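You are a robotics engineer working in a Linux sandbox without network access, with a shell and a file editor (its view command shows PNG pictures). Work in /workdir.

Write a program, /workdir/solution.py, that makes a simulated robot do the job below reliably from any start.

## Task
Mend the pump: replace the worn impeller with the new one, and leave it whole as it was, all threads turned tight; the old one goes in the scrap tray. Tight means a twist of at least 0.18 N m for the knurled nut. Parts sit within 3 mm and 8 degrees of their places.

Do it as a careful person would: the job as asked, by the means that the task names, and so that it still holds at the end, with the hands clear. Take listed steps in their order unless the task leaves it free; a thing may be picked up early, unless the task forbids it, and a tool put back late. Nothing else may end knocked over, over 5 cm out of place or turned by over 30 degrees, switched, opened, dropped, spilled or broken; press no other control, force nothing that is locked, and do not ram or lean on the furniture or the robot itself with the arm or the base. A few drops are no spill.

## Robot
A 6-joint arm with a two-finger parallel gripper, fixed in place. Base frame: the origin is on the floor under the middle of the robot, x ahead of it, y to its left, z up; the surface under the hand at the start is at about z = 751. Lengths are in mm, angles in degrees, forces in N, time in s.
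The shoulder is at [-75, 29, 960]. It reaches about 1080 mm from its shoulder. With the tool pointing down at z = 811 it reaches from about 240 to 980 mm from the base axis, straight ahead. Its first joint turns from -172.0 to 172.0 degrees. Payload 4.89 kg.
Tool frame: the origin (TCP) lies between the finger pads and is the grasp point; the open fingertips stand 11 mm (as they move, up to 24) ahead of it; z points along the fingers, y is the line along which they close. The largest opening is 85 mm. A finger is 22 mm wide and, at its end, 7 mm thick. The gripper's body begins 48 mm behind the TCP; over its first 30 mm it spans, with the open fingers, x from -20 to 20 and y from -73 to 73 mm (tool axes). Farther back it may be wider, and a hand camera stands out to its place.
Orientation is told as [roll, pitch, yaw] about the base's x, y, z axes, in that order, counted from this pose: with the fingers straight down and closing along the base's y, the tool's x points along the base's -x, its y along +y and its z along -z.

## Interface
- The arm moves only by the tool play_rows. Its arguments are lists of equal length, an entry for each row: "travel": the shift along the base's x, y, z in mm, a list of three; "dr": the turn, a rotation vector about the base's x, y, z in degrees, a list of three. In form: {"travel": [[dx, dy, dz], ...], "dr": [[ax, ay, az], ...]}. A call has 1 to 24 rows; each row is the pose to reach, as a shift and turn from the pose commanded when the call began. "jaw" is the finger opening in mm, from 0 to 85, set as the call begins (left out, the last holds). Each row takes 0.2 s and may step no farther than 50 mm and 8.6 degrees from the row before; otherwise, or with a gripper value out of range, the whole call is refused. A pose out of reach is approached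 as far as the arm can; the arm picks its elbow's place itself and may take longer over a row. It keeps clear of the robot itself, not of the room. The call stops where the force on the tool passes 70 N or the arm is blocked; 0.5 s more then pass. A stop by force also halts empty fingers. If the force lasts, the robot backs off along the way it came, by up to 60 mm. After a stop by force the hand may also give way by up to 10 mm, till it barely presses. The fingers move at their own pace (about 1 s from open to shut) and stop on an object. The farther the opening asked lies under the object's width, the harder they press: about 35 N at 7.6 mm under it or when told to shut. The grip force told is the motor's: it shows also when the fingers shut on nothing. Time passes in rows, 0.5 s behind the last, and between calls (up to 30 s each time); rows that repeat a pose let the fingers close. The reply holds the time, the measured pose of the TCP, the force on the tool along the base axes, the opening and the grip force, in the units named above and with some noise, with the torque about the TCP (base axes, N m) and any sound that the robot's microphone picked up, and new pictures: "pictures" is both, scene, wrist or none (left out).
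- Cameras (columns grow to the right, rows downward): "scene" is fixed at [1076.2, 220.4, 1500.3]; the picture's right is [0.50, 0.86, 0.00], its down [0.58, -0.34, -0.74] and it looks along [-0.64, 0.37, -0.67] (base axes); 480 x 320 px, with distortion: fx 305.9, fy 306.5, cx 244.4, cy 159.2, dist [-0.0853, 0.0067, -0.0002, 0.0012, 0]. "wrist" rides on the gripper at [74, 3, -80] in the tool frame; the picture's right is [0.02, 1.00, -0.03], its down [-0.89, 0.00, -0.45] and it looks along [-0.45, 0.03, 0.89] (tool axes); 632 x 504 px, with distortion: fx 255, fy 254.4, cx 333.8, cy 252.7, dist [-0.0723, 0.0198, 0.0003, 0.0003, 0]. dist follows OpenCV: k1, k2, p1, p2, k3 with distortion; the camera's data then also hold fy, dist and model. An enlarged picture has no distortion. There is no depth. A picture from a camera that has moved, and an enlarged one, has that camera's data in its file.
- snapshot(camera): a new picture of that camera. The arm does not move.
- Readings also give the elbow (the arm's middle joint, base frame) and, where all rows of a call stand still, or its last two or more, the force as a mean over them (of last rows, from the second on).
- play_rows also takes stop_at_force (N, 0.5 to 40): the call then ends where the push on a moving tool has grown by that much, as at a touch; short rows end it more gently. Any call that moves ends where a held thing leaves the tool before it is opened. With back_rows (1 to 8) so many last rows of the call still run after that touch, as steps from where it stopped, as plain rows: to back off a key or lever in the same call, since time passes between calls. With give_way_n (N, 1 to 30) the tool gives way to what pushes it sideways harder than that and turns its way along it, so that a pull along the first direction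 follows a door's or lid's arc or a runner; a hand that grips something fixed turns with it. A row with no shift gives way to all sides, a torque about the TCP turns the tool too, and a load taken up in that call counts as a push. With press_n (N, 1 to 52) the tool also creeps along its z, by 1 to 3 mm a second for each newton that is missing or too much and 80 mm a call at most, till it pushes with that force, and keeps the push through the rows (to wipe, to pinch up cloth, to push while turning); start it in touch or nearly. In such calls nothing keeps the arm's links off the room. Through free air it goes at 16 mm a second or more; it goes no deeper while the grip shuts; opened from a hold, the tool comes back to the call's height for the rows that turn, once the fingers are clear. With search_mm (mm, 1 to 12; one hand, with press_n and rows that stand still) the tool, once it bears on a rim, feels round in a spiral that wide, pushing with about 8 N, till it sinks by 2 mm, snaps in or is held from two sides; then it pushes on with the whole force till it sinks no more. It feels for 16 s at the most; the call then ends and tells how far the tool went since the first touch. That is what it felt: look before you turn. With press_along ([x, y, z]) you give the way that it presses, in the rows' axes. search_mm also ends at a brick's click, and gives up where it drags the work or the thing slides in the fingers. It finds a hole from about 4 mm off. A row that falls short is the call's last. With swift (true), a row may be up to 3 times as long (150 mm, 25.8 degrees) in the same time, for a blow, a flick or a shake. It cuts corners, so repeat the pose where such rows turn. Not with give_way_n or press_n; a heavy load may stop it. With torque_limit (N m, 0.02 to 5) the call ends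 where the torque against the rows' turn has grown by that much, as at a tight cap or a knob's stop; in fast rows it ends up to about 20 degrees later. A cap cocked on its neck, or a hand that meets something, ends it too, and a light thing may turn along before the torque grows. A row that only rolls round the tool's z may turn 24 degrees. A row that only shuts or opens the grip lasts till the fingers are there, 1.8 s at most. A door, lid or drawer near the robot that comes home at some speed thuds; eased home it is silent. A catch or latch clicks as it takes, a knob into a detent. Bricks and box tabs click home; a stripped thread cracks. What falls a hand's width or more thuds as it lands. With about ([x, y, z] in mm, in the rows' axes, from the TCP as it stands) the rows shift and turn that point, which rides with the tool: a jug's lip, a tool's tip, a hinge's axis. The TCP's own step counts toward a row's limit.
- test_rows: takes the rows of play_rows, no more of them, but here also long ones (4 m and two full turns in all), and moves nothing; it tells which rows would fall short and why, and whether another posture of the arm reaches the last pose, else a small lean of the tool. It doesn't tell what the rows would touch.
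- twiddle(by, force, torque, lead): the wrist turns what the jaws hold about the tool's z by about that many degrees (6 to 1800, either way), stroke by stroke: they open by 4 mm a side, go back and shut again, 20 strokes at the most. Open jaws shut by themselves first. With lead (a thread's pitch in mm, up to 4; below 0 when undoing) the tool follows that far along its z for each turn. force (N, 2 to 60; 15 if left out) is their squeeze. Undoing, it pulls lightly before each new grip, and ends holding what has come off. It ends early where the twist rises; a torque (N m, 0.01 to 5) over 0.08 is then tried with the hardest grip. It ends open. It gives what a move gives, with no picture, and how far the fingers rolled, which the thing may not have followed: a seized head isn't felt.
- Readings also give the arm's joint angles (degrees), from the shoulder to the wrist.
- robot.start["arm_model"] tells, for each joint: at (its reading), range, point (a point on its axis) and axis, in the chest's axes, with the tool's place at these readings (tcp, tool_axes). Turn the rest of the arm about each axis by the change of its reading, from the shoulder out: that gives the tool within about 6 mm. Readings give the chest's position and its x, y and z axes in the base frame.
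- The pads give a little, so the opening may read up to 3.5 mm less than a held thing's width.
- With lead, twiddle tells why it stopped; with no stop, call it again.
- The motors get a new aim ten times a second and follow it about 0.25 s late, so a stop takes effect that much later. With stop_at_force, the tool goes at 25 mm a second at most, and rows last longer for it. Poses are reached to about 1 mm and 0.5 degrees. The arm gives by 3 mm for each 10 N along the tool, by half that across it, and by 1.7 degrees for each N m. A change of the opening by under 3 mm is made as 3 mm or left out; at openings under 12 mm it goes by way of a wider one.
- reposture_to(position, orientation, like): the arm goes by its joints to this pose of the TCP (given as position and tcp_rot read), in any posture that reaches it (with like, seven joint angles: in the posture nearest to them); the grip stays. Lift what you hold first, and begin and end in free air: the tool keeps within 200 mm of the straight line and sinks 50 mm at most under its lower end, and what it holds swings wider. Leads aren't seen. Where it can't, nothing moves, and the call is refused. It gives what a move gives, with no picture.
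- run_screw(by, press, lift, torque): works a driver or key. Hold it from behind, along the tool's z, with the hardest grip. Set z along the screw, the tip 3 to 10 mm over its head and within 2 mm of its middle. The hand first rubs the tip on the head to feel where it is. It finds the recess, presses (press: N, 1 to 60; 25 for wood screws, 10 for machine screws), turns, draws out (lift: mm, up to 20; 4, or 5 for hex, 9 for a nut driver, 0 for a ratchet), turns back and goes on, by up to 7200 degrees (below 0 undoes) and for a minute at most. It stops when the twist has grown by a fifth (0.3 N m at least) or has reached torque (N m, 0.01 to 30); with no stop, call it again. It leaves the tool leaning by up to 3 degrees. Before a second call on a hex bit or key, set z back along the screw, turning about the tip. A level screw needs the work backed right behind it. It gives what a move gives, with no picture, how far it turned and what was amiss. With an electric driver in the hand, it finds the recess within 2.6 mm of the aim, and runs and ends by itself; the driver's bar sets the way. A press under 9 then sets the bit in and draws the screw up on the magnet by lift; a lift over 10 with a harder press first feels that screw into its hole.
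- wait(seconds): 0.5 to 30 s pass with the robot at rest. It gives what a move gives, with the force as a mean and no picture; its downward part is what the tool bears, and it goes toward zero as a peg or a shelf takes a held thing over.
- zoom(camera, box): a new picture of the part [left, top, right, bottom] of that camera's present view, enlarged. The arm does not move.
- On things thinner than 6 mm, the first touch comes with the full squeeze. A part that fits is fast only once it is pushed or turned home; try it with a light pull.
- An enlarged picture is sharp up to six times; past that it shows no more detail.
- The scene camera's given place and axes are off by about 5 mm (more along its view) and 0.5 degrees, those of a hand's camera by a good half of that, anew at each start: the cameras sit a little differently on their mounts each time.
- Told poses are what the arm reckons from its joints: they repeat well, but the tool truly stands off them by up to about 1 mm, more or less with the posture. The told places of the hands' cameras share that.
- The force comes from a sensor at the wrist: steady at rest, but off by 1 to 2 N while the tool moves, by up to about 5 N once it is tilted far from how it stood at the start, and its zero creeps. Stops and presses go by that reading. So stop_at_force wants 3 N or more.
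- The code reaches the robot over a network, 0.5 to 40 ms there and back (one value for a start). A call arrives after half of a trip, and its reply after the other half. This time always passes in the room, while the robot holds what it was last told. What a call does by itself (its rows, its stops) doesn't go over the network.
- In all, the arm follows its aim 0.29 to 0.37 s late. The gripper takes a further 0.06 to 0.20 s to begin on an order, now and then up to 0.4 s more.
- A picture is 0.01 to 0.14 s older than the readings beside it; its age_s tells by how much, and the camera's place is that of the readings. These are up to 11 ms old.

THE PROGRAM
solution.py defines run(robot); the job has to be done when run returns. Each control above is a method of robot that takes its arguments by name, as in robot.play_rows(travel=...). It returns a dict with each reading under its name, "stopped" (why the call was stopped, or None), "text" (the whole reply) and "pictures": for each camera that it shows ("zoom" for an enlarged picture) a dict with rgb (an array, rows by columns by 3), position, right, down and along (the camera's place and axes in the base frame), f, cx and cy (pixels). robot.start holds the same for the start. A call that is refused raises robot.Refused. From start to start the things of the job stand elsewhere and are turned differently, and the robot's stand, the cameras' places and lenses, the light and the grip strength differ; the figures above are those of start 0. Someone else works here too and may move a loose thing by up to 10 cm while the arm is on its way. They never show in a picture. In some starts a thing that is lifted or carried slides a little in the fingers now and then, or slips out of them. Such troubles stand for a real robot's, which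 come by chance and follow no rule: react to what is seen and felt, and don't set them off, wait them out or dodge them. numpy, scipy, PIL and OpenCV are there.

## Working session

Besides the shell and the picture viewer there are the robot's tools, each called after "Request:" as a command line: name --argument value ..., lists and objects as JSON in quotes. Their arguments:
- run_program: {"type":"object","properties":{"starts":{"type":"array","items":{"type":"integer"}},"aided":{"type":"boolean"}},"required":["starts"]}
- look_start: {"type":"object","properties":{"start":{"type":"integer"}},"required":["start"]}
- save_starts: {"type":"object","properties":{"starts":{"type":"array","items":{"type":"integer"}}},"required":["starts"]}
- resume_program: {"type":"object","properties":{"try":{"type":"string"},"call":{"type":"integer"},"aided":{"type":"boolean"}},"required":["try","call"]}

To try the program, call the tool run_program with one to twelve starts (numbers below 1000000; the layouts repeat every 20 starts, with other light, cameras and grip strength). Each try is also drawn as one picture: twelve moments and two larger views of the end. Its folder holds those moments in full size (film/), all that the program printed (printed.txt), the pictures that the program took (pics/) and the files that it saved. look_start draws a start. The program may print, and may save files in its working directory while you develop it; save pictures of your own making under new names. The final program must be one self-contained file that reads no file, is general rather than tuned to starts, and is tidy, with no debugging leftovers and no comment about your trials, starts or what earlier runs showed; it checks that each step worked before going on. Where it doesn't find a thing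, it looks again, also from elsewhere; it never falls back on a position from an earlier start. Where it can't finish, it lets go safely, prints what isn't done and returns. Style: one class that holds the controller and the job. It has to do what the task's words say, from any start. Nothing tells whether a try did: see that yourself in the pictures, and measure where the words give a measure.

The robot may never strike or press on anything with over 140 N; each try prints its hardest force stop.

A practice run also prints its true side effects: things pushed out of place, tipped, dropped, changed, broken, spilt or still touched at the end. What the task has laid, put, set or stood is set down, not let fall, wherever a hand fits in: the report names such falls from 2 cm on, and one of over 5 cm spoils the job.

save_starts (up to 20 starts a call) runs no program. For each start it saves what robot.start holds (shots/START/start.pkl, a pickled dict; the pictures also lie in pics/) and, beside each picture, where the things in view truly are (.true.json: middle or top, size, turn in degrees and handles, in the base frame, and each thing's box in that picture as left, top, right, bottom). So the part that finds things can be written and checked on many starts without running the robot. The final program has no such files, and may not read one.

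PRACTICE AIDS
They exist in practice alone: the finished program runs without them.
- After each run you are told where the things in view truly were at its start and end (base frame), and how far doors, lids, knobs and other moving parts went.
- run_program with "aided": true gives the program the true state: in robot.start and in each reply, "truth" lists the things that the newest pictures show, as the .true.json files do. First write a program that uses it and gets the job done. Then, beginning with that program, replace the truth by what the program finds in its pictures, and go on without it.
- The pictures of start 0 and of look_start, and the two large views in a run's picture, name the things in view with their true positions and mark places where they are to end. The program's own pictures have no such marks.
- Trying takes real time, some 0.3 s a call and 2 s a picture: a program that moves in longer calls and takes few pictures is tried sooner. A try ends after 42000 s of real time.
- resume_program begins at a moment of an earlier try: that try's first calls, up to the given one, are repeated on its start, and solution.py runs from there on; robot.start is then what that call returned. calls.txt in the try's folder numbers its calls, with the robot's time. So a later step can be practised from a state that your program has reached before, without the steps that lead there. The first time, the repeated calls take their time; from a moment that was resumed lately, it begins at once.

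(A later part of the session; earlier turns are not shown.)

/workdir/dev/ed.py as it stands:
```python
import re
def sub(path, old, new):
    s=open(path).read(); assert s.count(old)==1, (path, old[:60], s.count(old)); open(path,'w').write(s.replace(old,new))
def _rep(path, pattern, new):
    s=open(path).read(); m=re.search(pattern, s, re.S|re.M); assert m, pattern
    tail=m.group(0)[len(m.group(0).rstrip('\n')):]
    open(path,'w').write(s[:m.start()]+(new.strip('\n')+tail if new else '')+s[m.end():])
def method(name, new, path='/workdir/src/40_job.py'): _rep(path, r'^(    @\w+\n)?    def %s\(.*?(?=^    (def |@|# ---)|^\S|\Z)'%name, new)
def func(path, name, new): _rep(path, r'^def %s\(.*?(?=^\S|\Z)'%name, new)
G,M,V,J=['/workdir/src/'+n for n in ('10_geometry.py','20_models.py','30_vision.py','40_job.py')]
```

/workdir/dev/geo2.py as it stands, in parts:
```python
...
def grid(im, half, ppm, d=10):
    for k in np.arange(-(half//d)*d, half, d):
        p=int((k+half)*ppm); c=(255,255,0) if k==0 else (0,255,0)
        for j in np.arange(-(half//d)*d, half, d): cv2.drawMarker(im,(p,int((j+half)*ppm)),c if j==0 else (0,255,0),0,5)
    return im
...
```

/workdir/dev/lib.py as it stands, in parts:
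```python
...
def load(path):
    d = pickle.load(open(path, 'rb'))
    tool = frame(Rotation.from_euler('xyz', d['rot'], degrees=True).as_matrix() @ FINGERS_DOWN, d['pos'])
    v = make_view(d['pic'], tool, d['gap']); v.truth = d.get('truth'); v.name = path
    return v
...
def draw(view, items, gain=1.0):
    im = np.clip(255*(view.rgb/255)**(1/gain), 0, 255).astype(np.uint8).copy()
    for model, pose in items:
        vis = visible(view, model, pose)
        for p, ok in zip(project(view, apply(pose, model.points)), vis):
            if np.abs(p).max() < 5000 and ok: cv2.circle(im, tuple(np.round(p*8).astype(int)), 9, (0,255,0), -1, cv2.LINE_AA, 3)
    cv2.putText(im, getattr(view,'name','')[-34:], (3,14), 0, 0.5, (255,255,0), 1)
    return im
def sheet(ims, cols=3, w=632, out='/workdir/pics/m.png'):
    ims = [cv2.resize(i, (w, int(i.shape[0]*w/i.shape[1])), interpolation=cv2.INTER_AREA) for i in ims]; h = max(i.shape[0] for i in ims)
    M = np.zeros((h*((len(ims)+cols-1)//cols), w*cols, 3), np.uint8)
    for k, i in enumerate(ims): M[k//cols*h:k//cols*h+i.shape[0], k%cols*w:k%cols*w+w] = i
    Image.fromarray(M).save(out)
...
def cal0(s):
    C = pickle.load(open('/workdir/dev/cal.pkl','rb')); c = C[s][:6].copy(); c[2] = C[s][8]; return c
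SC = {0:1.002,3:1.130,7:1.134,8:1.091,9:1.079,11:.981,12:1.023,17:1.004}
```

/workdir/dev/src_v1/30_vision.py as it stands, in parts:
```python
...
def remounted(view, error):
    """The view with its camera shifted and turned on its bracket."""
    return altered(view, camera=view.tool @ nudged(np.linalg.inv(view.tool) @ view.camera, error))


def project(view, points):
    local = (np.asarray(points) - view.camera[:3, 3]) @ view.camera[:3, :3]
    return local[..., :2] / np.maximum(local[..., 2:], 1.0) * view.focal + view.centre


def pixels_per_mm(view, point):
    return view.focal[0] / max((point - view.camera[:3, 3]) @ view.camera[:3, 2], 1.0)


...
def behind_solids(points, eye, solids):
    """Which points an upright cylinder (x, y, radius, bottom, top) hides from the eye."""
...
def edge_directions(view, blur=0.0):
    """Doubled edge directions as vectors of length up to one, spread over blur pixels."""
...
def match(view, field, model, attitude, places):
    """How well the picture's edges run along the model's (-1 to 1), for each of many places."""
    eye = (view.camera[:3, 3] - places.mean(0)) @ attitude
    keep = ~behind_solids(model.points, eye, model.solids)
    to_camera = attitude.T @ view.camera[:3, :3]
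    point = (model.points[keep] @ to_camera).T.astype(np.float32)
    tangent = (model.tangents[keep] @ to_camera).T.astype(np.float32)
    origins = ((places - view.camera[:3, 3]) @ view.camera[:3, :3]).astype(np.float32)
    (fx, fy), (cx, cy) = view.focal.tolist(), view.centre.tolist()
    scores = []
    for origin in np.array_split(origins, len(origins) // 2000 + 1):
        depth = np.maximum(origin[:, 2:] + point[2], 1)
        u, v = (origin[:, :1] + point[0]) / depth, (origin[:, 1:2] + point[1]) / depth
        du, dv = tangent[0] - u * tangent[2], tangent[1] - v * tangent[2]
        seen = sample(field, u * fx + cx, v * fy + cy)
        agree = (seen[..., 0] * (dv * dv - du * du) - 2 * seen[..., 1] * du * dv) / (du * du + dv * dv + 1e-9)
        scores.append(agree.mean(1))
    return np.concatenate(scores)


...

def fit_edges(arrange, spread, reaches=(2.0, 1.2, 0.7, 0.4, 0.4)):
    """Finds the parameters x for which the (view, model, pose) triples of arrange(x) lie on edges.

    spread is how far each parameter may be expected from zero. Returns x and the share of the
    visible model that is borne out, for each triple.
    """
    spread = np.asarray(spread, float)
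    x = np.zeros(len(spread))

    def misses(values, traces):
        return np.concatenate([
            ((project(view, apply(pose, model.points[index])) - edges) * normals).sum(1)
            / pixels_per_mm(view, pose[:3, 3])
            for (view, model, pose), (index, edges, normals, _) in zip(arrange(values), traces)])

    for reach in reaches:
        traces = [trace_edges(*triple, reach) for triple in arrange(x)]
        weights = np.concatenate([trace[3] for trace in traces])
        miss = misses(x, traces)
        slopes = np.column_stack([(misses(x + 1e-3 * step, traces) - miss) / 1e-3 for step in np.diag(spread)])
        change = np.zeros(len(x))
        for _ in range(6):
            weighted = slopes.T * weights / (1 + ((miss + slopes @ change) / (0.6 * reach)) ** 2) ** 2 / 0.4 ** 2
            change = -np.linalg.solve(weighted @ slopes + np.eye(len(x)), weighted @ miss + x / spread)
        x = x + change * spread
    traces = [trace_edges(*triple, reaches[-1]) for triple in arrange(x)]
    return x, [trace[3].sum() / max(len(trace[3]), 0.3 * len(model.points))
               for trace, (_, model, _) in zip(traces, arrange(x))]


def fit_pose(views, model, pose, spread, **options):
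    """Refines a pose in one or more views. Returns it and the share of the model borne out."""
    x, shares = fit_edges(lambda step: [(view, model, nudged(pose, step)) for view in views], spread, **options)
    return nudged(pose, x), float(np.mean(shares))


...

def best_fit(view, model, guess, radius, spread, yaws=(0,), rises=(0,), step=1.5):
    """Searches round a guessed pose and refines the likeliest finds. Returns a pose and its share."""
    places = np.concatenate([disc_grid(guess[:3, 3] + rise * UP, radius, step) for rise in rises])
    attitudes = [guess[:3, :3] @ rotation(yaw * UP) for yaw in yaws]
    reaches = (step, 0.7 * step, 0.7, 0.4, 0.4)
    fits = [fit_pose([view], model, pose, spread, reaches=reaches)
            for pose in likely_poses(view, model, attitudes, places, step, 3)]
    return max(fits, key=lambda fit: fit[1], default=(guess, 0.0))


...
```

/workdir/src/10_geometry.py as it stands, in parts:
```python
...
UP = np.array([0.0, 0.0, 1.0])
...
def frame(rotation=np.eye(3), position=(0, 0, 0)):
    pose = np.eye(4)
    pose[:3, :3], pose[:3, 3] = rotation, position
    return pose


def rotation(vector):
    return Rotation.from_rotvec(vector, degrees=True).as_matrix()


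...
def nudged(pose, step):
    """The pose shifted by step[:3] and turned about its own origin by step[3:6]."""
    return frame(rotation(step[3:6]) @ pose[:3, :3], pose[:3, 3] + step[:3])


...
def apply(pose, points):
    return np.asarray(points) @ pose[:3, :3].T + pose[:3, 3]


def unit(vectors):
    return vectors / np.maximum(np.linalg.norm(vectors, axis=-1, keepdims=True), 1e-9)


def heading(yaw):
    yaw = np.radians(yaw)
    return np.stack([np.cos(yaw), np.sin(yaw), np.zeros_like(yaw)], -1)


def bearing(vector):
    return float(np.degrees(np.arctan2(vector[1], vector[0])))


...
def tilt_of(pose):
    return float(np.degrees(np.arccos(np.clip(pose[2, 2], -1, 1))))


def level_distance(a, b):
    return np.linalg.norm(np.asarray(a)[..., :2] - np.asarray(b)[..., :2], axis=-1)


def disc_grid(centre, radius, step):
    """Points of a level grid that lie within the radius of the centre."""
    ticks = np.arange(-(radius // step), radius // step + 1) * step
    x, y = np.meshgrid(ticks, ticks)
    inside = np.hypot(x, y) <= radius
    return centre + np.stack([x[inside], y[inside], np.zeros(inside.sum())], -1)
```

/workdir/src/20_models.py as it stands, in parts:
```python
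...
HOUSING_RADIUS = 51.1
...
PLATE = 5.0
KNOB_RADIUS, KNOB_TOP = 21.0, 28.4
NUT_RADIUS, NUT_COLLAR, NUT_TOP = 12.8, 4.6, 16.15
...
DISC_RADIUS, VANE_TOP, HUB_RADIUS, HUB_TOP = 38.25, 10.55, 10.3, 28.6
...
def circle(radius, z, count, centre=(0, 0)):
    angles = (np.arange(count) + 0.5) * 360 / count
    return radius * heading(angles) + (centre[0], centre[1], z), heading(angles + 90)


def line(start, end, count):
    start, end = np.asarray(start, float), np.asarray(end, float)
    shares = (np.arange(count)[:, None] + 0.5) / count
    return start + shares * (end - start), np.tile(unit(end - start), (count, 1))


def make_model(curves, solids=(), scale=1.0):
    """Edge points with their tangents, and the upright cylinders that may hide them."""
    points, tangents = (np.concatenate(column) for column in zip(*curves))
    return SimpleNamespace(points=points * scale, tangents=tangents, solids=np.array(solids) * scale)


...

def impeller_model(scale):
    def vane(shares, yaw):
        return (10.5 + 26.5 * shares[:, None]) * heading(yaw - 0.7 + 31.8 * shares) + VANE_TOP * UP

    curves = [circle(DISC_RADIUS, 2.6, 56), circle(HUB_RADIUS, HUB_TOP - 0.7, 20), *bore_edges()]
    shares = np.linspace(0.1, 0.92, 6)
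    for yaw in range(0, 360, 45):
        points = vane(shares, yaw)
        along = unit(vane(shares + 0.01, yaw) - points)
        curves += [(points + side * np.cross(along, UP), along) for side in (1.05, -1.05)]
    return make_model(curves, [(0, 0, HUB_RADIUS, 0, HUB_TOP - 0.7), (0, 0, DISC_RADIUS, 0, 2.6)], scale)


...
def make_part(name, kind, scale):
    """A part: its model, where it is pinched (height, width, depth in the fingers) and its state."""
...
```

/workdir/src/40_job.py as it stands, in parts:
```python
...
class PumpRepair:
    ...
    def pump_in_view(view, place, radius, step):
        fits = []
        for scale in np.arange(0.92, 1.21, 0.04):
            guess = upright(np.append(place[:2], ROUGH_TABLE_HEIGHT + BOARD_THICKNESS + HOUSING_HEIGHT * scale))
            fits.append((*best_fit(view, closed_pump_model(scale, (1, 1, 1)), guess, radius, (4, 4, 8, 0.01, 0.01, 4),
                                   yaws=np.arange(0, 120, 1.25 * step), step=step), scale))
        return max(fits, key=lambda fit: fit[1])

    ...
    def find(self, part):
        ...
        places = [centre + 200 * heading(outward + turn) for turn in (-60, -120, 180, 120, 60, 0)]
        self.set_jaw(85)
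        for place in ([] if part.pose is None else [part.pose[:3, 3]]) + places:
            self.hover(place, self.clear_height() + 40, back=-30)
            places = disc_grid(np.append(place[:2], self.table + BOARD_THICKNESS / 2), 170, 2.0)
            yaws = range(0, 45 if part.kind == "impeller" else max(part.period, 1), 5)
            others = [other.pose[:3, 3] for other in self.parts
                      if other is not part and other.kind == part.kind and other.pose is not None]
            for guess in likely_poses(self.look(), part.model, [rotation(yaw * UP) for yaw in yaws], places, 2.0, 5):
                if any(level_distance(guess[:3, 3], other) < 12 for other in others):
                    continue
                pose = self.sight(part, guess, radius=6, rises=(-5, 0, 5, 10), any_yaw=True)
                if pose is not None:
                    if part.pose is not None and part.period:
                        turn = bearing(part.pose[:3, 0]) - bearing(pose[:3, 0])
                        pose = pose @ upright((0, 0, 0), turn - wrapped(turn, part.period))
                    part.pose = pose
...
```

View /workdir/pics/m.png

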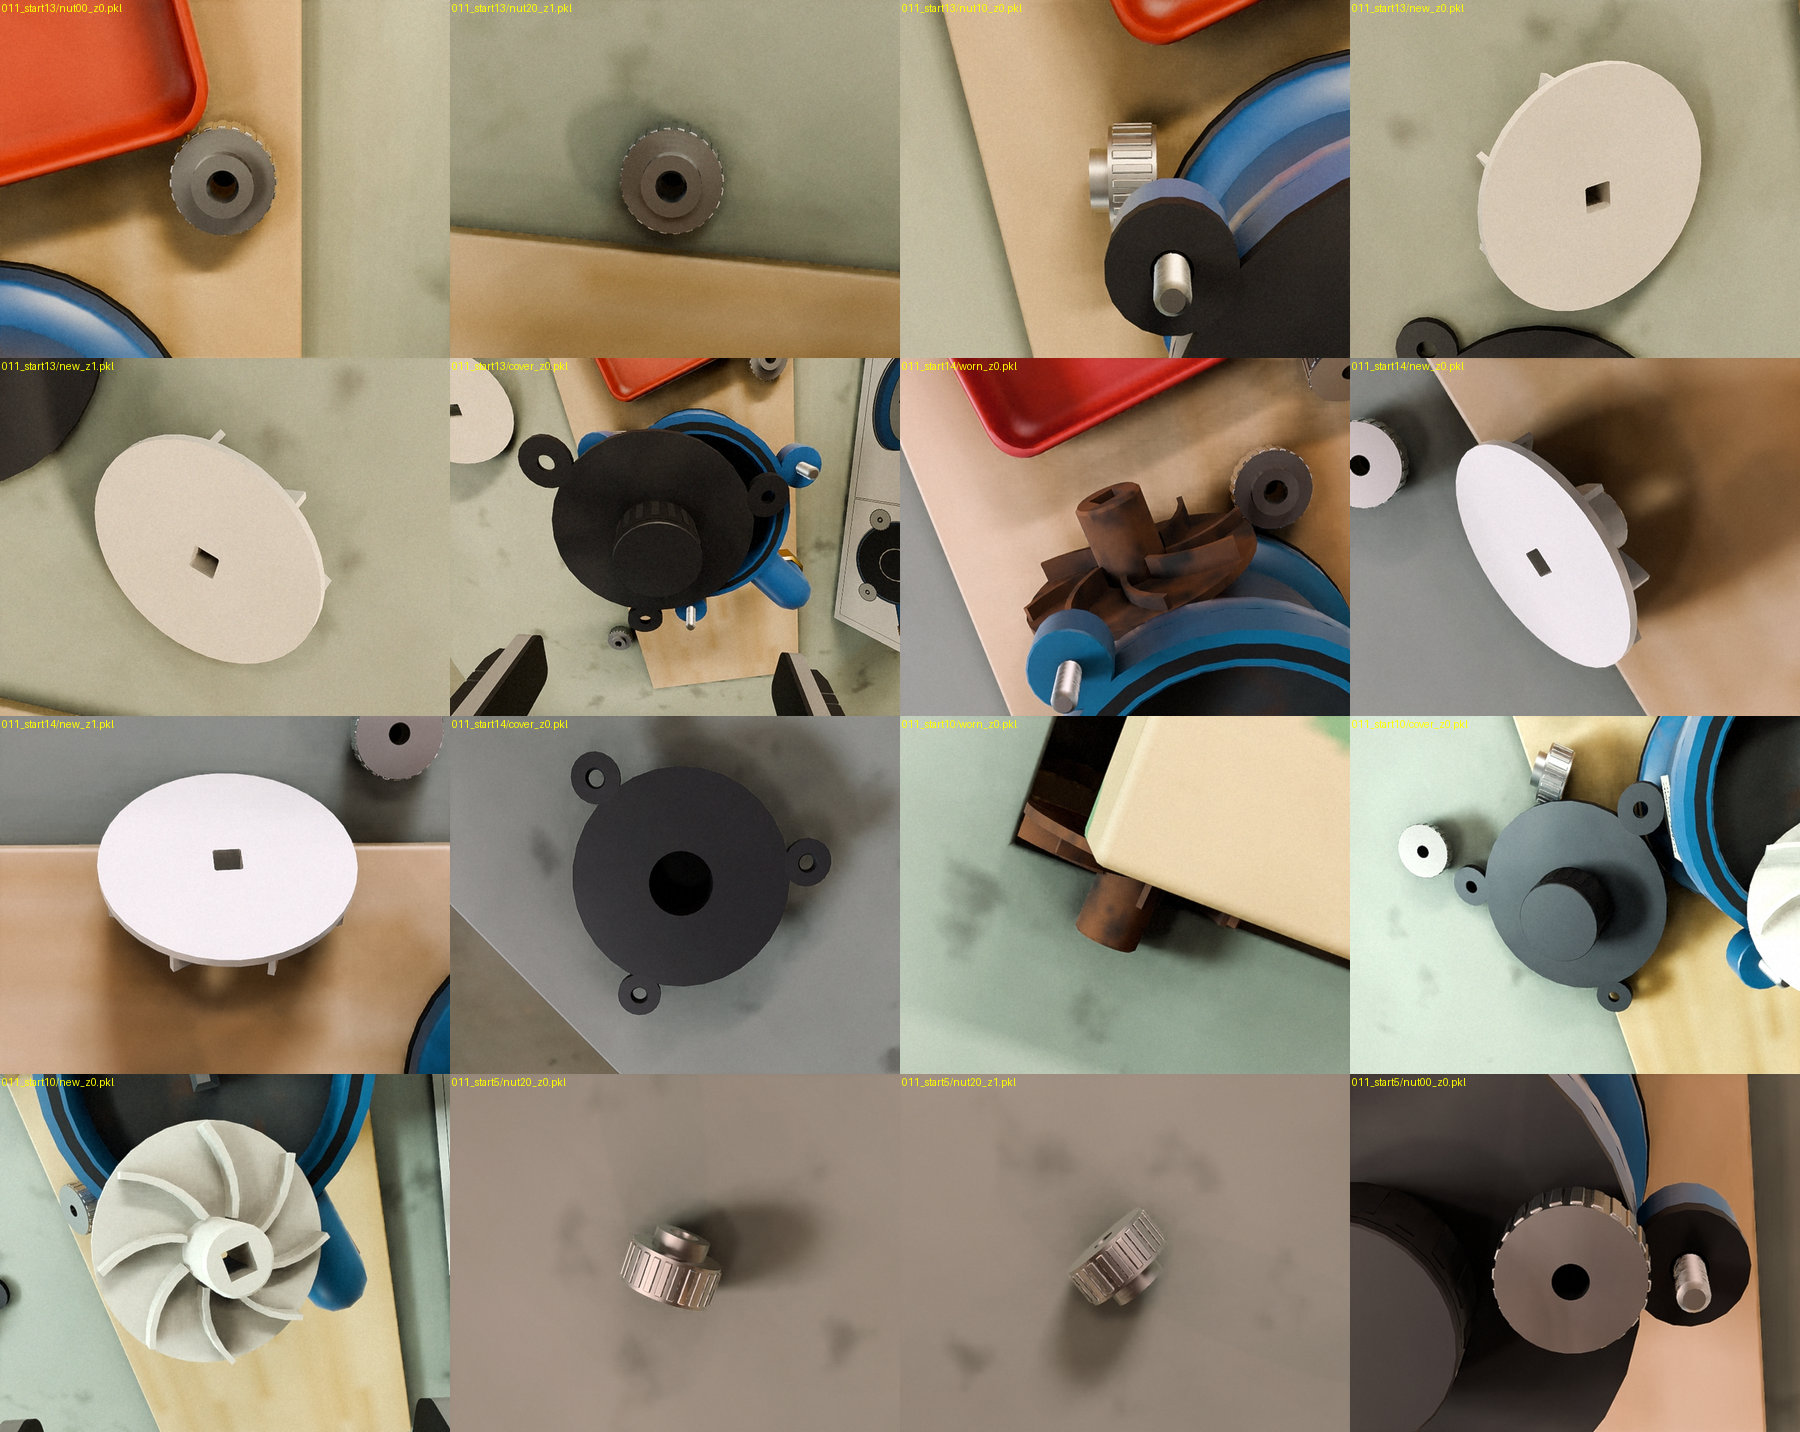

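```bash
cd /workdir && python3 - <<'E'
import sys; sys.path.insert(0,'/workdir/dev')
from ed import *
sub(G,'''def disc_grid(''','''def all_attitudes(spacing):
    """Attitudes whose z axes point every way, about spacing degrees apart, with y level."""
    return [rotation(azimuth * UP) @ rotation((0, tilt, 0)) for tilt in np.arange(0, 181, spacing)
            for azimuth in np.linspace(0, 360, int(360 / spacing * np.sin(np.radians(tilt))) + 1, endpoint=False)]


def disc_grid(''')
func(G,'disc_grid','''
def disc_grid(centre, radius, step, rises=(0,)):
    """Points of level grids, at some heights over the centre, that lie within the radius of it."""
    ticks = np.arange(-(radius // step), radius // step + 1) * step
    points = np.stack(np.meshgrid(ticks, ticks, rises), -1).reshape(-1, 3)
    return centre + points[np.hypot(points[:, 0], points[:, 1]) <= radius]
''')
func(M,'make_model','''
def make_model(curves, solids=(), scale=1.0, flanked=False):
    """Edge points with their tangents, and the cylinders (x, y, radius, bottom, top) that may hide them."""
    points, tangents = (np.concatenate(column) for column in zip(*curves))
    return SimpleNamespace(points=points * scale, tangents=tangents, solids=np.array(solids) * scale, flanked=flanked)


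def seen_from(model, eye):
    """The model with the outlines that its cylinders' flanks show to an eye."""
    if not model.flanked:
        return model
    curves = [(model.points, model.tangents)]
    for (x, y, radius, bottom, top), side in product(model.solids, (1, -1)):
        angle = np.degrees(np.arccos(radius / max(level_distance(eye, (x, y)), radius)))
        foot = (x, y, 0) + radius * heading(bearing(eye - (x, y, 0)) + side * angle)
        count = int((top - bottom) * np.hypot(*unit(eye)[:2]) * 10 / model.solids[0, 2])
        curves.append(line(foot + bottom * UP, foot + top * UP, count))
    return make_model(curves, model.solids)


def lathe_model(solids, holes, scale):
    """A part as seen from any side: cylinders (radius, bottom, top) and the mouths (radius, z) of its holes."""
    rims = [(radius, z) for radius, *ends in solids for z in ends] + holes
    return make_model([circle(radius, z, int(10 + 26 * radius / solids[0][0])) for radius, z in rims],
                      [(0, 0, *solid) for solid in solids], scale, flanked=True)
''')
func(V,'likely_poses','''
def likely_poses(views, model, attitudes, places, step, count, anchor=(0, 0, 0)):
    """The best few distinct poses among all attitudes, with the model's anchor at each place of a grid."""
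    scores = 0
    for view in views:
        field = edge_directions(view, 0.4 * step * pixels_per_mm(view, places.mean(0)))
        scores += np.array([match(view, field, model, attitude, places - attitude @ anchor) for attitude in attitudes])
    axes, poses = np.array(attitudes)[:, :, 2], []
    while len(poses) < count and scores.max() > 0:
        turn, place = np.unravel_index(scores.argmax(), scores.shape)
        poses.append(frame(attitudes[turn], places[place] - attitudes[turn] @ anchor))
        scores[np.ix_(axes @ axes[turn] > 0.8, np.linalg.norm(places - places[place], axis=1) < 3 * step)] = 0
    return poses
''')
func(V,'best_fit','''
def best_fit(view, model, guess, radius, spread, yaws=(0,), rises=(0,), step=1.5):
    """Searches round a guessed pose and refines the likeliest finds. Returns a pose and its share."""
    attitudes = [guess[:3, :3] @ rotation(yaw * UP) for yaw in yaws]
    poses = likely_poses([view], model, attitudes, disc_grid(guess[:3, 3], radius, step, rises), step, 3)
    fits = [fit_pose([view], model, pose, spread, step) for pose in poses]
    return max(fits, key=lambda fit: fit[1], default=(guess, 0.0))
''')
func(V,'fit_pose','''
def fit_pose(views, model, pose, spread, reach):
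    """Refines a pose that is off by up to reach mm. Returns it and the share of the model borne out."""
    models = [seen_from(model, apply(np.linalg.inv(pose), view.camera[:3, 3])) for view in views]
    x, shares = fit_edges(lambda step: [(view, seen, nudged(pose, step)) for view, seen in zip(views, models)],
                          spread, [*np.geomspace(reach, 0.4, 4 + int(reach / 2)), 0.4])
    return nudged(pose, x), float(np.mean(shares))
''')
sub(V,'def fit_edges(arrange, spread, reaches=(2.0, 1.2, 0.7, 0.4, 0.4)):','def fit_edges(arrange, spread, reaches):')
sub(V,'''    keep = ~behind_solids(model.points, eye, model.solids)
''','''    model = seen_from(model, eye)
    keep = ~behind_solids(model.points, eye, model.solids)
''')
E
cat > dev/t2.py <<'E'
exec(open('/workdir/dev/lib.py').read())
def ld(p):
    d=pickle.load(open(p,'rb')); v=load(p); v2=remounted(v,d['mount']); v2.d=d; return v2
def outline(kind,s):
    return {'nut':lathe_model([(NUT_RADIUS,NUT_COLLAR,NUT_TOP),(7.1,0,NUT_COLLAR)],[(3.05,0),(3.05,NUT_TOP)],s),
     'cover':lathe_model([(HOUSING_RADIUS,0,PLATE),(KNOB_RADIUS,PLATE,KNOB_TOP)],[(15,0)],s),
     'impeller':lathe_model([(DISC_RADIUS,0,2.6),(HUB_RADIUS,2.6,HUB_TOP-.7)],[(4.6,0),(4.6,HUB_TOP)],s)}[kind]
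def cases():
    for f in sorted(glob.glob('/workdir/runs/011_start*/*_z0.pkl')):
        n=f.split('/')[-1][:-7]; kind='nut' if 'nut' in n else 'cover' if n=='cover' else 'impeller'
        vs=[ld(f),ld(f.replace('z0','z1'))]
        key={'nut':'nut','cover':'cover'}.get(kind,n)
        T=[t for v in vs for t in v.truth if key in t['name']]
        if not T: continue
        t=min(T,key=lambda t:sum(np.linalg.norm(project(v,t['centre'])-(316,252)) for v in vs))
        yield f,n,kind,vs,t
if __name__=='__main__':
  ims=[]; rng=np.random.default_rng(0); out={}
  for f,n,kind,vs,t in cases():
    s=vs[0].d['scale']; p=make_part(n,kind,s); m=outline(kind,s); t0=time.time()
    step=p.radius**0.6/3
    c=np.array(t['centre'])+rng.uniform(-1,1,3)*(step,step,3*step)
    poses=likely_poses(vs,m,all_attitudes(15),disc_grid(c,4*step,step,np.arange(-7,8)*step),step,6,p.top/2*UP)
    fits=sorted([fit_pose(vs,m,q,(4,4,4,8,8,8),step) for q in poses],key=lambda f:-f[1])
    q=fits[0][0]; out[f]=q
    print(f[18:-7].ljust(16),'true',t['tilt'],'err',apply(q,p.top/2*UP)-t['centre'],' '.join('%.0f:%.2f'%(tilt_of(a),b) for a,b in fits),'%.1fs'%(time.time()-t0))
    if abs(tilt_of(q)-t['tilt'])>6 or fits[0][1]<0.45: ims+= [draw(v,[(seen_from(m,apply(np.linalg.inv(q),v.camera[:3,3])),q)]) for v in vs]
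  pickle.dump(out,open('/workdir/dev/poses011.pkl','wb'))
  if ims: sheet(ims[:16],4,450)
E
python3 dev/t2.py
```

```text
start1/new       true 8 err [ -2.98   0.1  -26.83] 172:0.69 172:0.69 7:0.69 173:0.68 7:0.68 165:0.27 0.5s
start1/nut00     true 0 err [ 0.2  -0.31  1.11] 1:0.65 11:0.63 4:0.61 14:0.59 6:0.58 15:0.53 0.5s
start1/nut10     true 0 err [0.85 0.16 0.81] 7:0.66 10:0.63 4:0.60 4:0.60 5:0.58 12:0.52 0.5s
start1/nut20     true 90 err [ 3.17  3.87 -3.99] 15:0.28 36:0.28 14:0.27 31:0.26 30:0.25 14:0.25 0.5s
start1/worn      true 144 err [ 0.4  -0.38 -0.04] 144:0.69 144:0.69 144:0.67 151:0.30 160:0.30 147:0.26 0.5s
start10/cover    true 20 err [ 5.34 -7.42 -2.01] 21:0.64 21:0.64 21:0.63 160:0.49 157:0.46 45:0.17 0.5s
start10/new      true 20 err [  1.57  -9.32 -27.03] 162:0.56 162:0.56 20:0.54 175:0.34 18:0.33 119:0.28 0.5s
start10/nut00    true 0 err [-0.89  0.25  0.92] 1:0.69 5:0.62 19:0.49 21:0.43 26:0.37 17:0.37 0.6s
start10/nut10    true 0 err [-0.77  0.3   1.36] 1:0.72 7:0.61 12:0.54 17:0.52 11:0.52 1:0.47 0.6s
start10/nut11    true 90 err [ 1.58  5.58 -7.98] 90:0.32 122:0.31 164:0.29 59:0.27 28:0.24 47:0.24 0.5s
start10/nut20    true 45 err [-0.39 -0.11  0.54] 44:0.82 44:0.81 44:0.81 44:0.81 13:0.38 29:0.36 0.6s
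start10/worn     true 89 err [-0.61 -0.2   1.7 ] 89:0.39 90:0.30 90:0.29 89:0.28 90:0.21 134:0.17 0.5s
start13/cover    true 12 err [  2.58 -10.76   0.71] 11:0.58 12:0.55 177:0.33 17:0.24 21:0.24 119:0.14 0.5s
start13/new      true 146 err [-0.51  0.03 -0.89] 146:0.70 146:0.70 146:0.70 146:0.70 146:0.69 144:0.13 0.5s
start13/nut00    true 180 err [ 0.81 -0.23 -3.85] 9:0.57 10:0.54 6:0.53 9:0.49 177:0.45 172:0.44 0.6s
start13/nut10    true 90 err [-1.96  4.29 -5.64] 103:0.30 109:0.29 62:0.27 105:0.27 75:0.26 89:0.24 0.6s
start13/nut20    true 180 err [ 1.82  0.25 -3.3 ] 11:0.49 9:0.47 10:0.46 176:0.46 26:0.44 153:0.35 0.6s
start13/worn     true 22 err [-10.36  -3.17 -26.43] 158:0.64 22:0.62 22:0.61 22:0.61 156:0.48 179:0.36 0.5s
start14/cover    true 180 err [-6.17  8.21  1.36] 180:0.85 180:0.83 180:0.81 180:0.80 180:0.80 5:0.37 0.5s
start14/new      true 126 err [-0.44 -0.52  1.23] 125:0.76 125:0.76 159:0.19 159:0.18 172:0.18 161:0.13 0.5s
start14/nut00    true 45 err [-0.47 -0.23  1.46] 45:0.72 45:0.72 45:0.72 15:0.39 11:0.34 4:0.32 0.5s
start14/nut10    true 180 err [ 1.5  -0.94 -3.76] 13:0.56 3:0.56 8:0.54 8:0.54 176:0.48 178:0.48 0.5s
start14/nut20    true 0 err [-0.83 -0.39 -0.56] 1:0.68 1:0.67 4:0.65 14:0.58 20:0.48 12:0.44 0.6s
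start14/worn     true 82 err [-16.82   0.54 -14.43] 92:0.22 103:0.20 104:0.17 105:0.17 90:0.16 74:0.16 0.5s
start15/nut00    true 45 err [ 4.15 -1.25  5.13] 2:0.19 2:0.18 1:0.18 2:0.18 1:0.17 44:0.15 0.5s
start15/nut10    true 90 err [-0.59  2.32 -7.15] 61:0.33 62:0.33 45:0.31 45:0.31 12:0.31 14:0.30 0.5s
start16/nut00    true 0 err [ 0.11 -0.08  0.61] 0:0.73 3:0.66 9:0.54 23:0.44 179:0.39 14:0.35 0.6s
start16/nut01    true 0 err [-0.13  0.09  1.01] 2:0.71 2:0.70 1:0.70 12:0.54 20:0.50 179:0.38 0.6s
start16/nut10    true 29 err [-0.09  0.47  1.72] 29:0.72 29:0.71 27:0.68 11:0.49 31:0.44 14:0.35 0.6s
start16/nut20    true 0 err [ 0.01 -0.54  0.68] 4:0.63 9:0.59 13:0.58 8:0.54 14:0.49 6:0.42 0.5s
start16/worn     true 8 err [0.02 0.2  0.64] 8:0.63 173:0.63 169:0.43 153:0.33 158:0.29 148:0.28 0.5s
start18/nut00    true 0 err [-0.64 -0.28  1.84] 1:0.74 1:0.73 20:0.50 17:0.45 179:0.41 13:0.40 0.5s
start18/nut01    true 0 err [ 0.01 -0.36  1.36] 1:0.64 19:0.49 19:0.46 14:0.46 13:0.45 39:0.37 0.5s
start18/nut10    true 0 err [-0.18 -0.07  1.54] 2:0.71 2:0.71 0:0.67 20:0.50 21:0.44 43:0.40 0.5s
start18/nut11    true 44 err [-0.56 -0.88  1.95] 44:0.72 44:0.72 32:0.48 11:0.35 27:0.34 19:0.34 0.5s
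start19/nut00    true 0 err [0.15 0.39 0.71] 2:0.73 2:0.72 17:0.56 25:0.51 24:0.50 13:0.46 0.6s
start2/nut00     true 0 err [-0.33 -0.21  0.78] 1:0.79 0:0.77 11:0.55 17:0.53 22:0.45 24:0.38 0.6s
start2/nut01     true 42 err [ 0.31 -0.37  0.39] 42:0.80 42:0.79 42:0.79 14:0.38 32:0.33 27:0.32 0.5s
start4/nut00     true 0 err [-0.09  0.02  1.65] 0:0.73 0:0.72 17:0.53 17:0.53 11:0.43 39:0.38 0.6s
start4/nut10     true 0 err [ 0.26 -0.01  1.83] 1:0.67 8:0.65 13:0.65 13:0.65 13:0.64 3:0.64 0.6s
start4/nut20     true 90 err [ 2.27  0.21 -6.04] 13:0.31 133:0.28 60:0.28 41:0.27 33:0.27 46:0.26 0.5s
start5/nut00     true 0 err [0.39 0.1  1.28] 0:0.74 6:0.61 19:0.51 13:0.50 14:0.42 18:0.38 0.6s
start5/nut10     true 90 err [  0.12   5.   -11.31] 58:0.32 64:0.30 62:0.30 16:0.29 44:0.27 13:0.25 0.5s
start5/nut20     true 90 err [-0.27  0.48 -6.31] 31:0.31 18:0.30 13:0.30 46:0.27 12:0.27 18:0.27 0.5s
start6/nut00     true 90 err [ 5.78  3.33 -9.28] 46:0.36 105:0.35 105:0.35 45:0.34 60:0.34 59:0.32 0.6s
```

```bash
cd /workdir && ls && wc -l src/*.py && cat dev/build.sh && cat src/00_head.py src/10_geometry.py
```

```text
__pycache__
dev
pics
runs
shots
solution.py
src
start0
   15 src/00_head.py
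   86 src/10_geometry.py
  153 src/20_models.py
  288 src/30_vision.py
  842 src/40_job.py
 1384 total
#!/bin/bash
# build.sh final | dev [extra files]
cd /workdir; cat src/*.py > solution.py
if [ "$1" != final ]; then shift; cat dev/wrap.py "$@" >> solution.py; fi
python3 -m py_compile solution.py && wc -l solution.py
"""Replaces a sump pump's worn impeller.

The three knurled nuts and the cover are taken off and laid on the table, the worn impeller goes
into the scrap tray, the new one is pressed onto the square shaft, and cover and nuts go back on.
Every part is found, and measured again in the fingers, by fitting a model of its edges to the
wrist camera's pictures. Lengths are in mm, angles in degrees, forces in N and twists in N m.
"""
from itertools import product
from types import SimpleNamespace

import cv2
import numpy as np
from scipy.optimize import least_squares
from scipy.spatial.transform import Rotation

# ---------------------------------------------------------------- poses (4 x 4, mm and degrees)

UP = np.array([0.0, 0.0, 1.0])
FINGERS_DOWN = np.diag([-1.0, 1.0, -1.0])


def frame(rotation=np.eye(3), position=(0, 0, 0)):
    pose = np.eye(4)
    pose[:3, :3], pose[:3, 3] = rotation, position
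    return pose


def rotation(vector):
    return Rotation.from_rotvec(vector, degrees=True).as_matrix()


def rotation_vector(matrix):
    return Rotation.from_matrix(matrix).as_rotvec(degrees=True)


def upright(position, yaw=0.0):
    return frame(rotation(yaw * UP), position)


def pointing_down(position, yaw):
    return frame(rotation(yaw * UP) @ FINGERS_DOWN, position)


def shifted(pose, shift):
    return frame(pose[:3, :3], pose[:3, 3] + shift)


def nudged(pose, step):
    """The pose shifted by step[:3] and turned about its own origin by step[3:6]."""
    return frame(rotation(step[3:6]) @ pose[:3, :3], pose[:3, 3] + step[:3])


def glide(start, goal, step):
    """Poses on the straight way to a goal, at most step mm and 8 degrees apart."""
    change = np.append(goal[:3, 3] - start[:3, 3], rotation_vector(goal[:3, :3] @ start[:3, :3].T))
    count = int(np.ceil(max(np.linalg.norm(change[:3]) / step, np.linalg.norm(change[3:]) / 8, 1)))
    return [nudged(start, change * (row + 1) / count) for row in range(count)]


def apply(pose, points):
    return np.asarray(points) @ pose[:3, :3].T + pose[:3, 3]


def unit(vectors):
    return vectors / np.maximum(np.linalg.norm(vectors, axis=-1, keepdims=True), 1e-9)


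def heading(yaw):
    yaw = np.radians(yaw)
    return np.stack([np.cos(yaw), np.sin(yaw), np.zeros_like(yaw)], -1)


def bearing(vector):
    return float(np.degrees(np.arctan2(vector[1], vector[0])))


def wrapped(angle, period=360.0):
    return (angle + period / 2) % period - period / 2


def tilt_of(pose):
    return float(np.degrees(np.arccos(np.clip(pose[2, 2], -1, 1))))


def level_distance(a, b):
    return np.linalg.norm(np.asarray(a)[..., :2] - np.asarray(b)[..., :2], axis=-1)


def all_attitudes(spacing):
    """Attitudes whose z axes point every way, about spacing degrees apart, with y level."""
    return [rotation(azimuth * UP) @ rotation((0, tilt, 0)) for tilt in np.arange(0, 181, spacing)
            for azimuth in np.linspace(0, 360, int(360 / spacing * np.sin(np.radians(tilt))) + 1, endpoint=False)]


def disc_grid(centre, radius, step, rises=(0,)):
    """Points of level grids, at some heights over the centre, that lie within the radius of it."""
    ticks = np.arange(-(radius // step), radius // step + 1) * step
    points = np.stack(np.meshgrid(ticks, ticks, rises), -1).reshape(-1, 3)
    return centre + points[np.hypot(points[:, 0], points[:, 1]) <= radius]
```

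```bash
cd /workdir && cat src/20_models.py
```

```text
# ---------------------------------------------------------------- shapes
# The pump and its parts share one scale, which is measured; these are their sizes at scale 1.
# A part's origin is the middle of its underside, the pump's the middle of its housing's rim.

STUDS = 60 * heading(np.array([90.0, 210.0, 330.0]))
STUD_TOP = 20.2
HOUSING_RADIUS = 51.1
HOUSING_HEIGHT = 109.4
OUTLET_BEARING = 20.0
PLATE = 5.0
KNOB_RADIUS, KNOB_TOP = 21.0, 28.4
NUT_RADIUS, NUT_COLLAR, NUT_TOP = 12.8, 4.6, 16.15
THREAD_PITCH, THREAD_LENGTH = 1.0, 7.0
DISC_RADIUS, VANE_TOP, HUB_RADIUS, HUB_TOP = 38.25, 10.55, 10.3, 28.6
SHAFT_FOOT, SHAFT_LENGTH = -17.0, 21.0
ROUGH_TABLE_HEIGHT, BOARD_THICKNESS, TRAY_FLOOR, TRAY_RIM = 751.0, 9.0, 4.0, 22.0


def fingertip(gap):
    """How far the fingertips stand ahead of the TCP at this opening."""
    return np.sqrt(56.8 ** 2 - (gap / 2 - 5.4) ** 2) - 32.7


def hand_boxes(gap):
    """Opposite corners of boxes round the fingers, their links and the body, in the tool's frame."""
    half, tip = gap / 2, fingertip(gap)
    boxes = np.array([((-12, half - 0.3, tip - 40), (12, half + 8, tip)),
                      ((-8, half + 5, tip - 45), (8, half + 16, tip - 8)),
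                      ((-20, half + 2, -70), (20, max(half + 32, 62), tip - 42)),
                      ((-40, 0, -150), (40, 45, -58))])
    return np.concatenate([boxes, boxes * (1, -1, 1)])


def hand_points(gap):
    """Points all over the hand and its camera, in the tool's frame."""
    boxes = [*hand_boxes(gap), ((40, -22, -120), (100, 22, -62)), ((-72, -22, -130), (-40, 22, -62))]
    shares = np.array(list(product(np.linspace(0, 1, 4), repeat=3)))
    return np.concatenate([low + shares * np.subtract(high, low) for low, high in boxes])


def circle(radius, z, count, centre=(0, 0)):
    angles = (np.arange(count) + 0.5) * 360 / count
    return radius * heading(angles) + (centre[0], centre[1], z), heading(angles + 90)


def line(start, end, count):
    start, end = np.asarray(start, float), np.asarray(end, float)
    shares = (np.arange(count)[:, None] + 0.5) / count
    return start + shares * (end - start), np.tile(unit(end - start), (count, 1))


def make_model(curves, solids=(), scale=1.0, flanked=False):
    """Edge points with their tangents, and the cylinders (x, y, radius, bottom, top) that may hide them."""
    points, tangents = (np.concatenate(column) for column in zip(*curves))
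    return SimpleNamespace(points=points * scale, tangents=tangents, solids=np.array(solids) * scale, flanked=flanked)


def seen_from(model, eye):
    """The model with the outlines that its cylinders' flanks show to an eye."""
    if not model.flanked:
        return model
    curves = [(model.points, model.tangents)]
    for (x, y, radius, bottom, top), side in product(model.solids, (1, -1)):
        angle = np.degrees(np.arccos(radius / max(level_distance(eye, (x, y)), radius)))
        foot = (x, y, 0) + radius * heading(bearing(eye - (x, y, 0)) + side * angle)
        count = int((top - bottom) * np.hypot(*unit(eye)[:2]) * 10 / model.solids[0, 2])
        curves.append(line(foot + bottom * UP, foot + top * UP, count))
    return make_model(curves, model.solids)


def lathe_model(solids, holes, scale):
    """A part as seen from any side: cylinders (radius, bottom, top) and the mouths (radius, z) of its holes."""
    rims = [(radius, z) for radius, *ends in solids for z in ends] + holes
    return make_model([circle(radius, z, int(10 + 26 * radius / solids[0][0])) for radius, z in rims],
                      [(0, 0, *solid) for solid in solids], scale, flanked=True)


def nut_model(scale):
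    curves = [circle(NUT_RADIUS, NUT_TOP, 44), circle(3.05, NUT_TOP, 20), circle(NUT_RADIUS, NUT_COLLAR, 36)]
    return make_model(curves, [(0, 0, NUT_RADIUS, NUT_COLLAR, NUT_TOP)], scale)


def bore_edges():
    corners = 4.13 * np.sqrt(2) * heading(45.0 + 90 * np.arange(5)) + HUB_TOP * UP
    return [line(a, b, 7) for a, b in zip(corners, corners[1:])]


def impeller_model(scale):
    def vane(shares, yaw):
        return (10.5 + 26.5 * shares[:, None]) * heading(yaw - 0.7 + 31.8 * shares) + VANE_TOP * UP

    curves = [circle(DISC_RADIUS, 2.6, 56), circle(HUB_RADIUS, HUB_TOP - 0.7, 20), *bore_edges()]
    shares = np.linspace(0.1, 0.92, 6)
    for yaw in range(0, 360, 45):
        points = vane(shares, yaw)
        along = unit(vane(shares + 0.01, yaw) - points)
        curves += [(points + side * np.cross(along, UP), along) for side in (1.05, -1.05)]
    return make_model(curves, [(0, 0, HUB_RADIUS, 0, HUB_TOP - 0.7), (0, 0, DISC_RADIUS, 0, 2.6)], scale)


def cover_shape():
    curves = [circle(HOUSING_RADIUS, PLATE, 90), circle(KNOB_RADIUS, KNOB_TOP, 24)]
    solids = [(0, 0, HOUSING_RADIUS, 0, PLATE), (0, 0, KNOB_RADIUS, 0, KNOB_TOP)]
    return curves, solids + [(x, y, 10.8, 0, PLATE) for x, y, _ in STUDS]


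def cover_model(scale):
    curves, solids = cover_shape()
    for stud in STUDS:
        curves += [circle(10.8, PLATE, 24, stud), circle(3.64, PLATE, 10, stud)]
    return make_model(curves, solids, scale)


def closed_pump_model(scale, lifts):
    """The pump with its cover on; lifts tells how far each nut is off its seat (None: no nut)."""
    curves, solids = cover_shape()
    for stud, lift in zip(STUDS, lifts):
        if lift is None:
            curves += [circle(10.8, PLATE, 30, stud), circle(1.9, STUD_TOP, 8, stud)]
            solids.append((stud[0], stud[1], 3, 0, STUD_TOP))
        else:
            top = PLATE + lift + NUT_TOP
            curves += [circle(NUT_RADIUS, top, 36, stud), circle(3.05, top, 16, stud)]
            solids.append((stud[0], stud[1], NUT_RADIUS, 0, top))
    return make_model(curves, solids, scale)


def open_pump_model(scale):
    curves = [circle(radius, 0, 44) for radius in (HOUSING_RADIUS, 47.85, 44.4, 42.6)]
    for stud in STUDS:
        curves += [circle(9.85, 0, 30, stud), circle(1.9, STUD_TOP, 8, stud)]
    return make_model(curves, [(x, y, 3, -1, STUD_TOP) for x, y, _ in STUDS], scale)


def stud_model(scale, towards_eye):
    """The outline of one stud above the cover, as seen from a direction."""
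    side = 2.85 * unit(np.cross(towards_eye, UP))
    flanks = [line(s + (PLATE + 1) * UP, s + (STUD_TOP - 1.5) * UP, 12) for s in (side, -side)]
    return make_model([circle(1.9, STUD_TOP, 16), circle(2.85, STUD_TOP - 1.0, 16), *flanks], (), scale)


def make_part(name, kind, scale):
    """A part: its model, where it is pinched (height, width, depth in the fingers) and its state."""
    model, radius, top, width, pinch, depth, period, grip_yaws = {
        "nut": (nut_model, NUT_RADIUS, NUT_TOP, 2 * NUT_RADIUS, 10.4, 7.9, 0, range(0, 360, 15)),
        "cover": (cover_model, 71.0, KNOB_TOP, 2 * KNOB_RADIUS, 18.0, 10.0, 120, range(30, 360, 60)),
        "impeller": (impeller_model, DISC_RADIUS, HUB_TOP, 2 * HUB_RADIUS, 20.4, 8.4, 90, range(0, 360, 45)),
    }[kind]
    return SimpleNamespace(name=name, kind=kind, model=model(scale), radius=radius * scale, top=top * scale,
                           width=width * scale, pinch=pinch * scale, depth=depth * scale, period=period,
                           grip_yaws=grip_yaws, pose=None, on_pump=False, lift=0.0)
```

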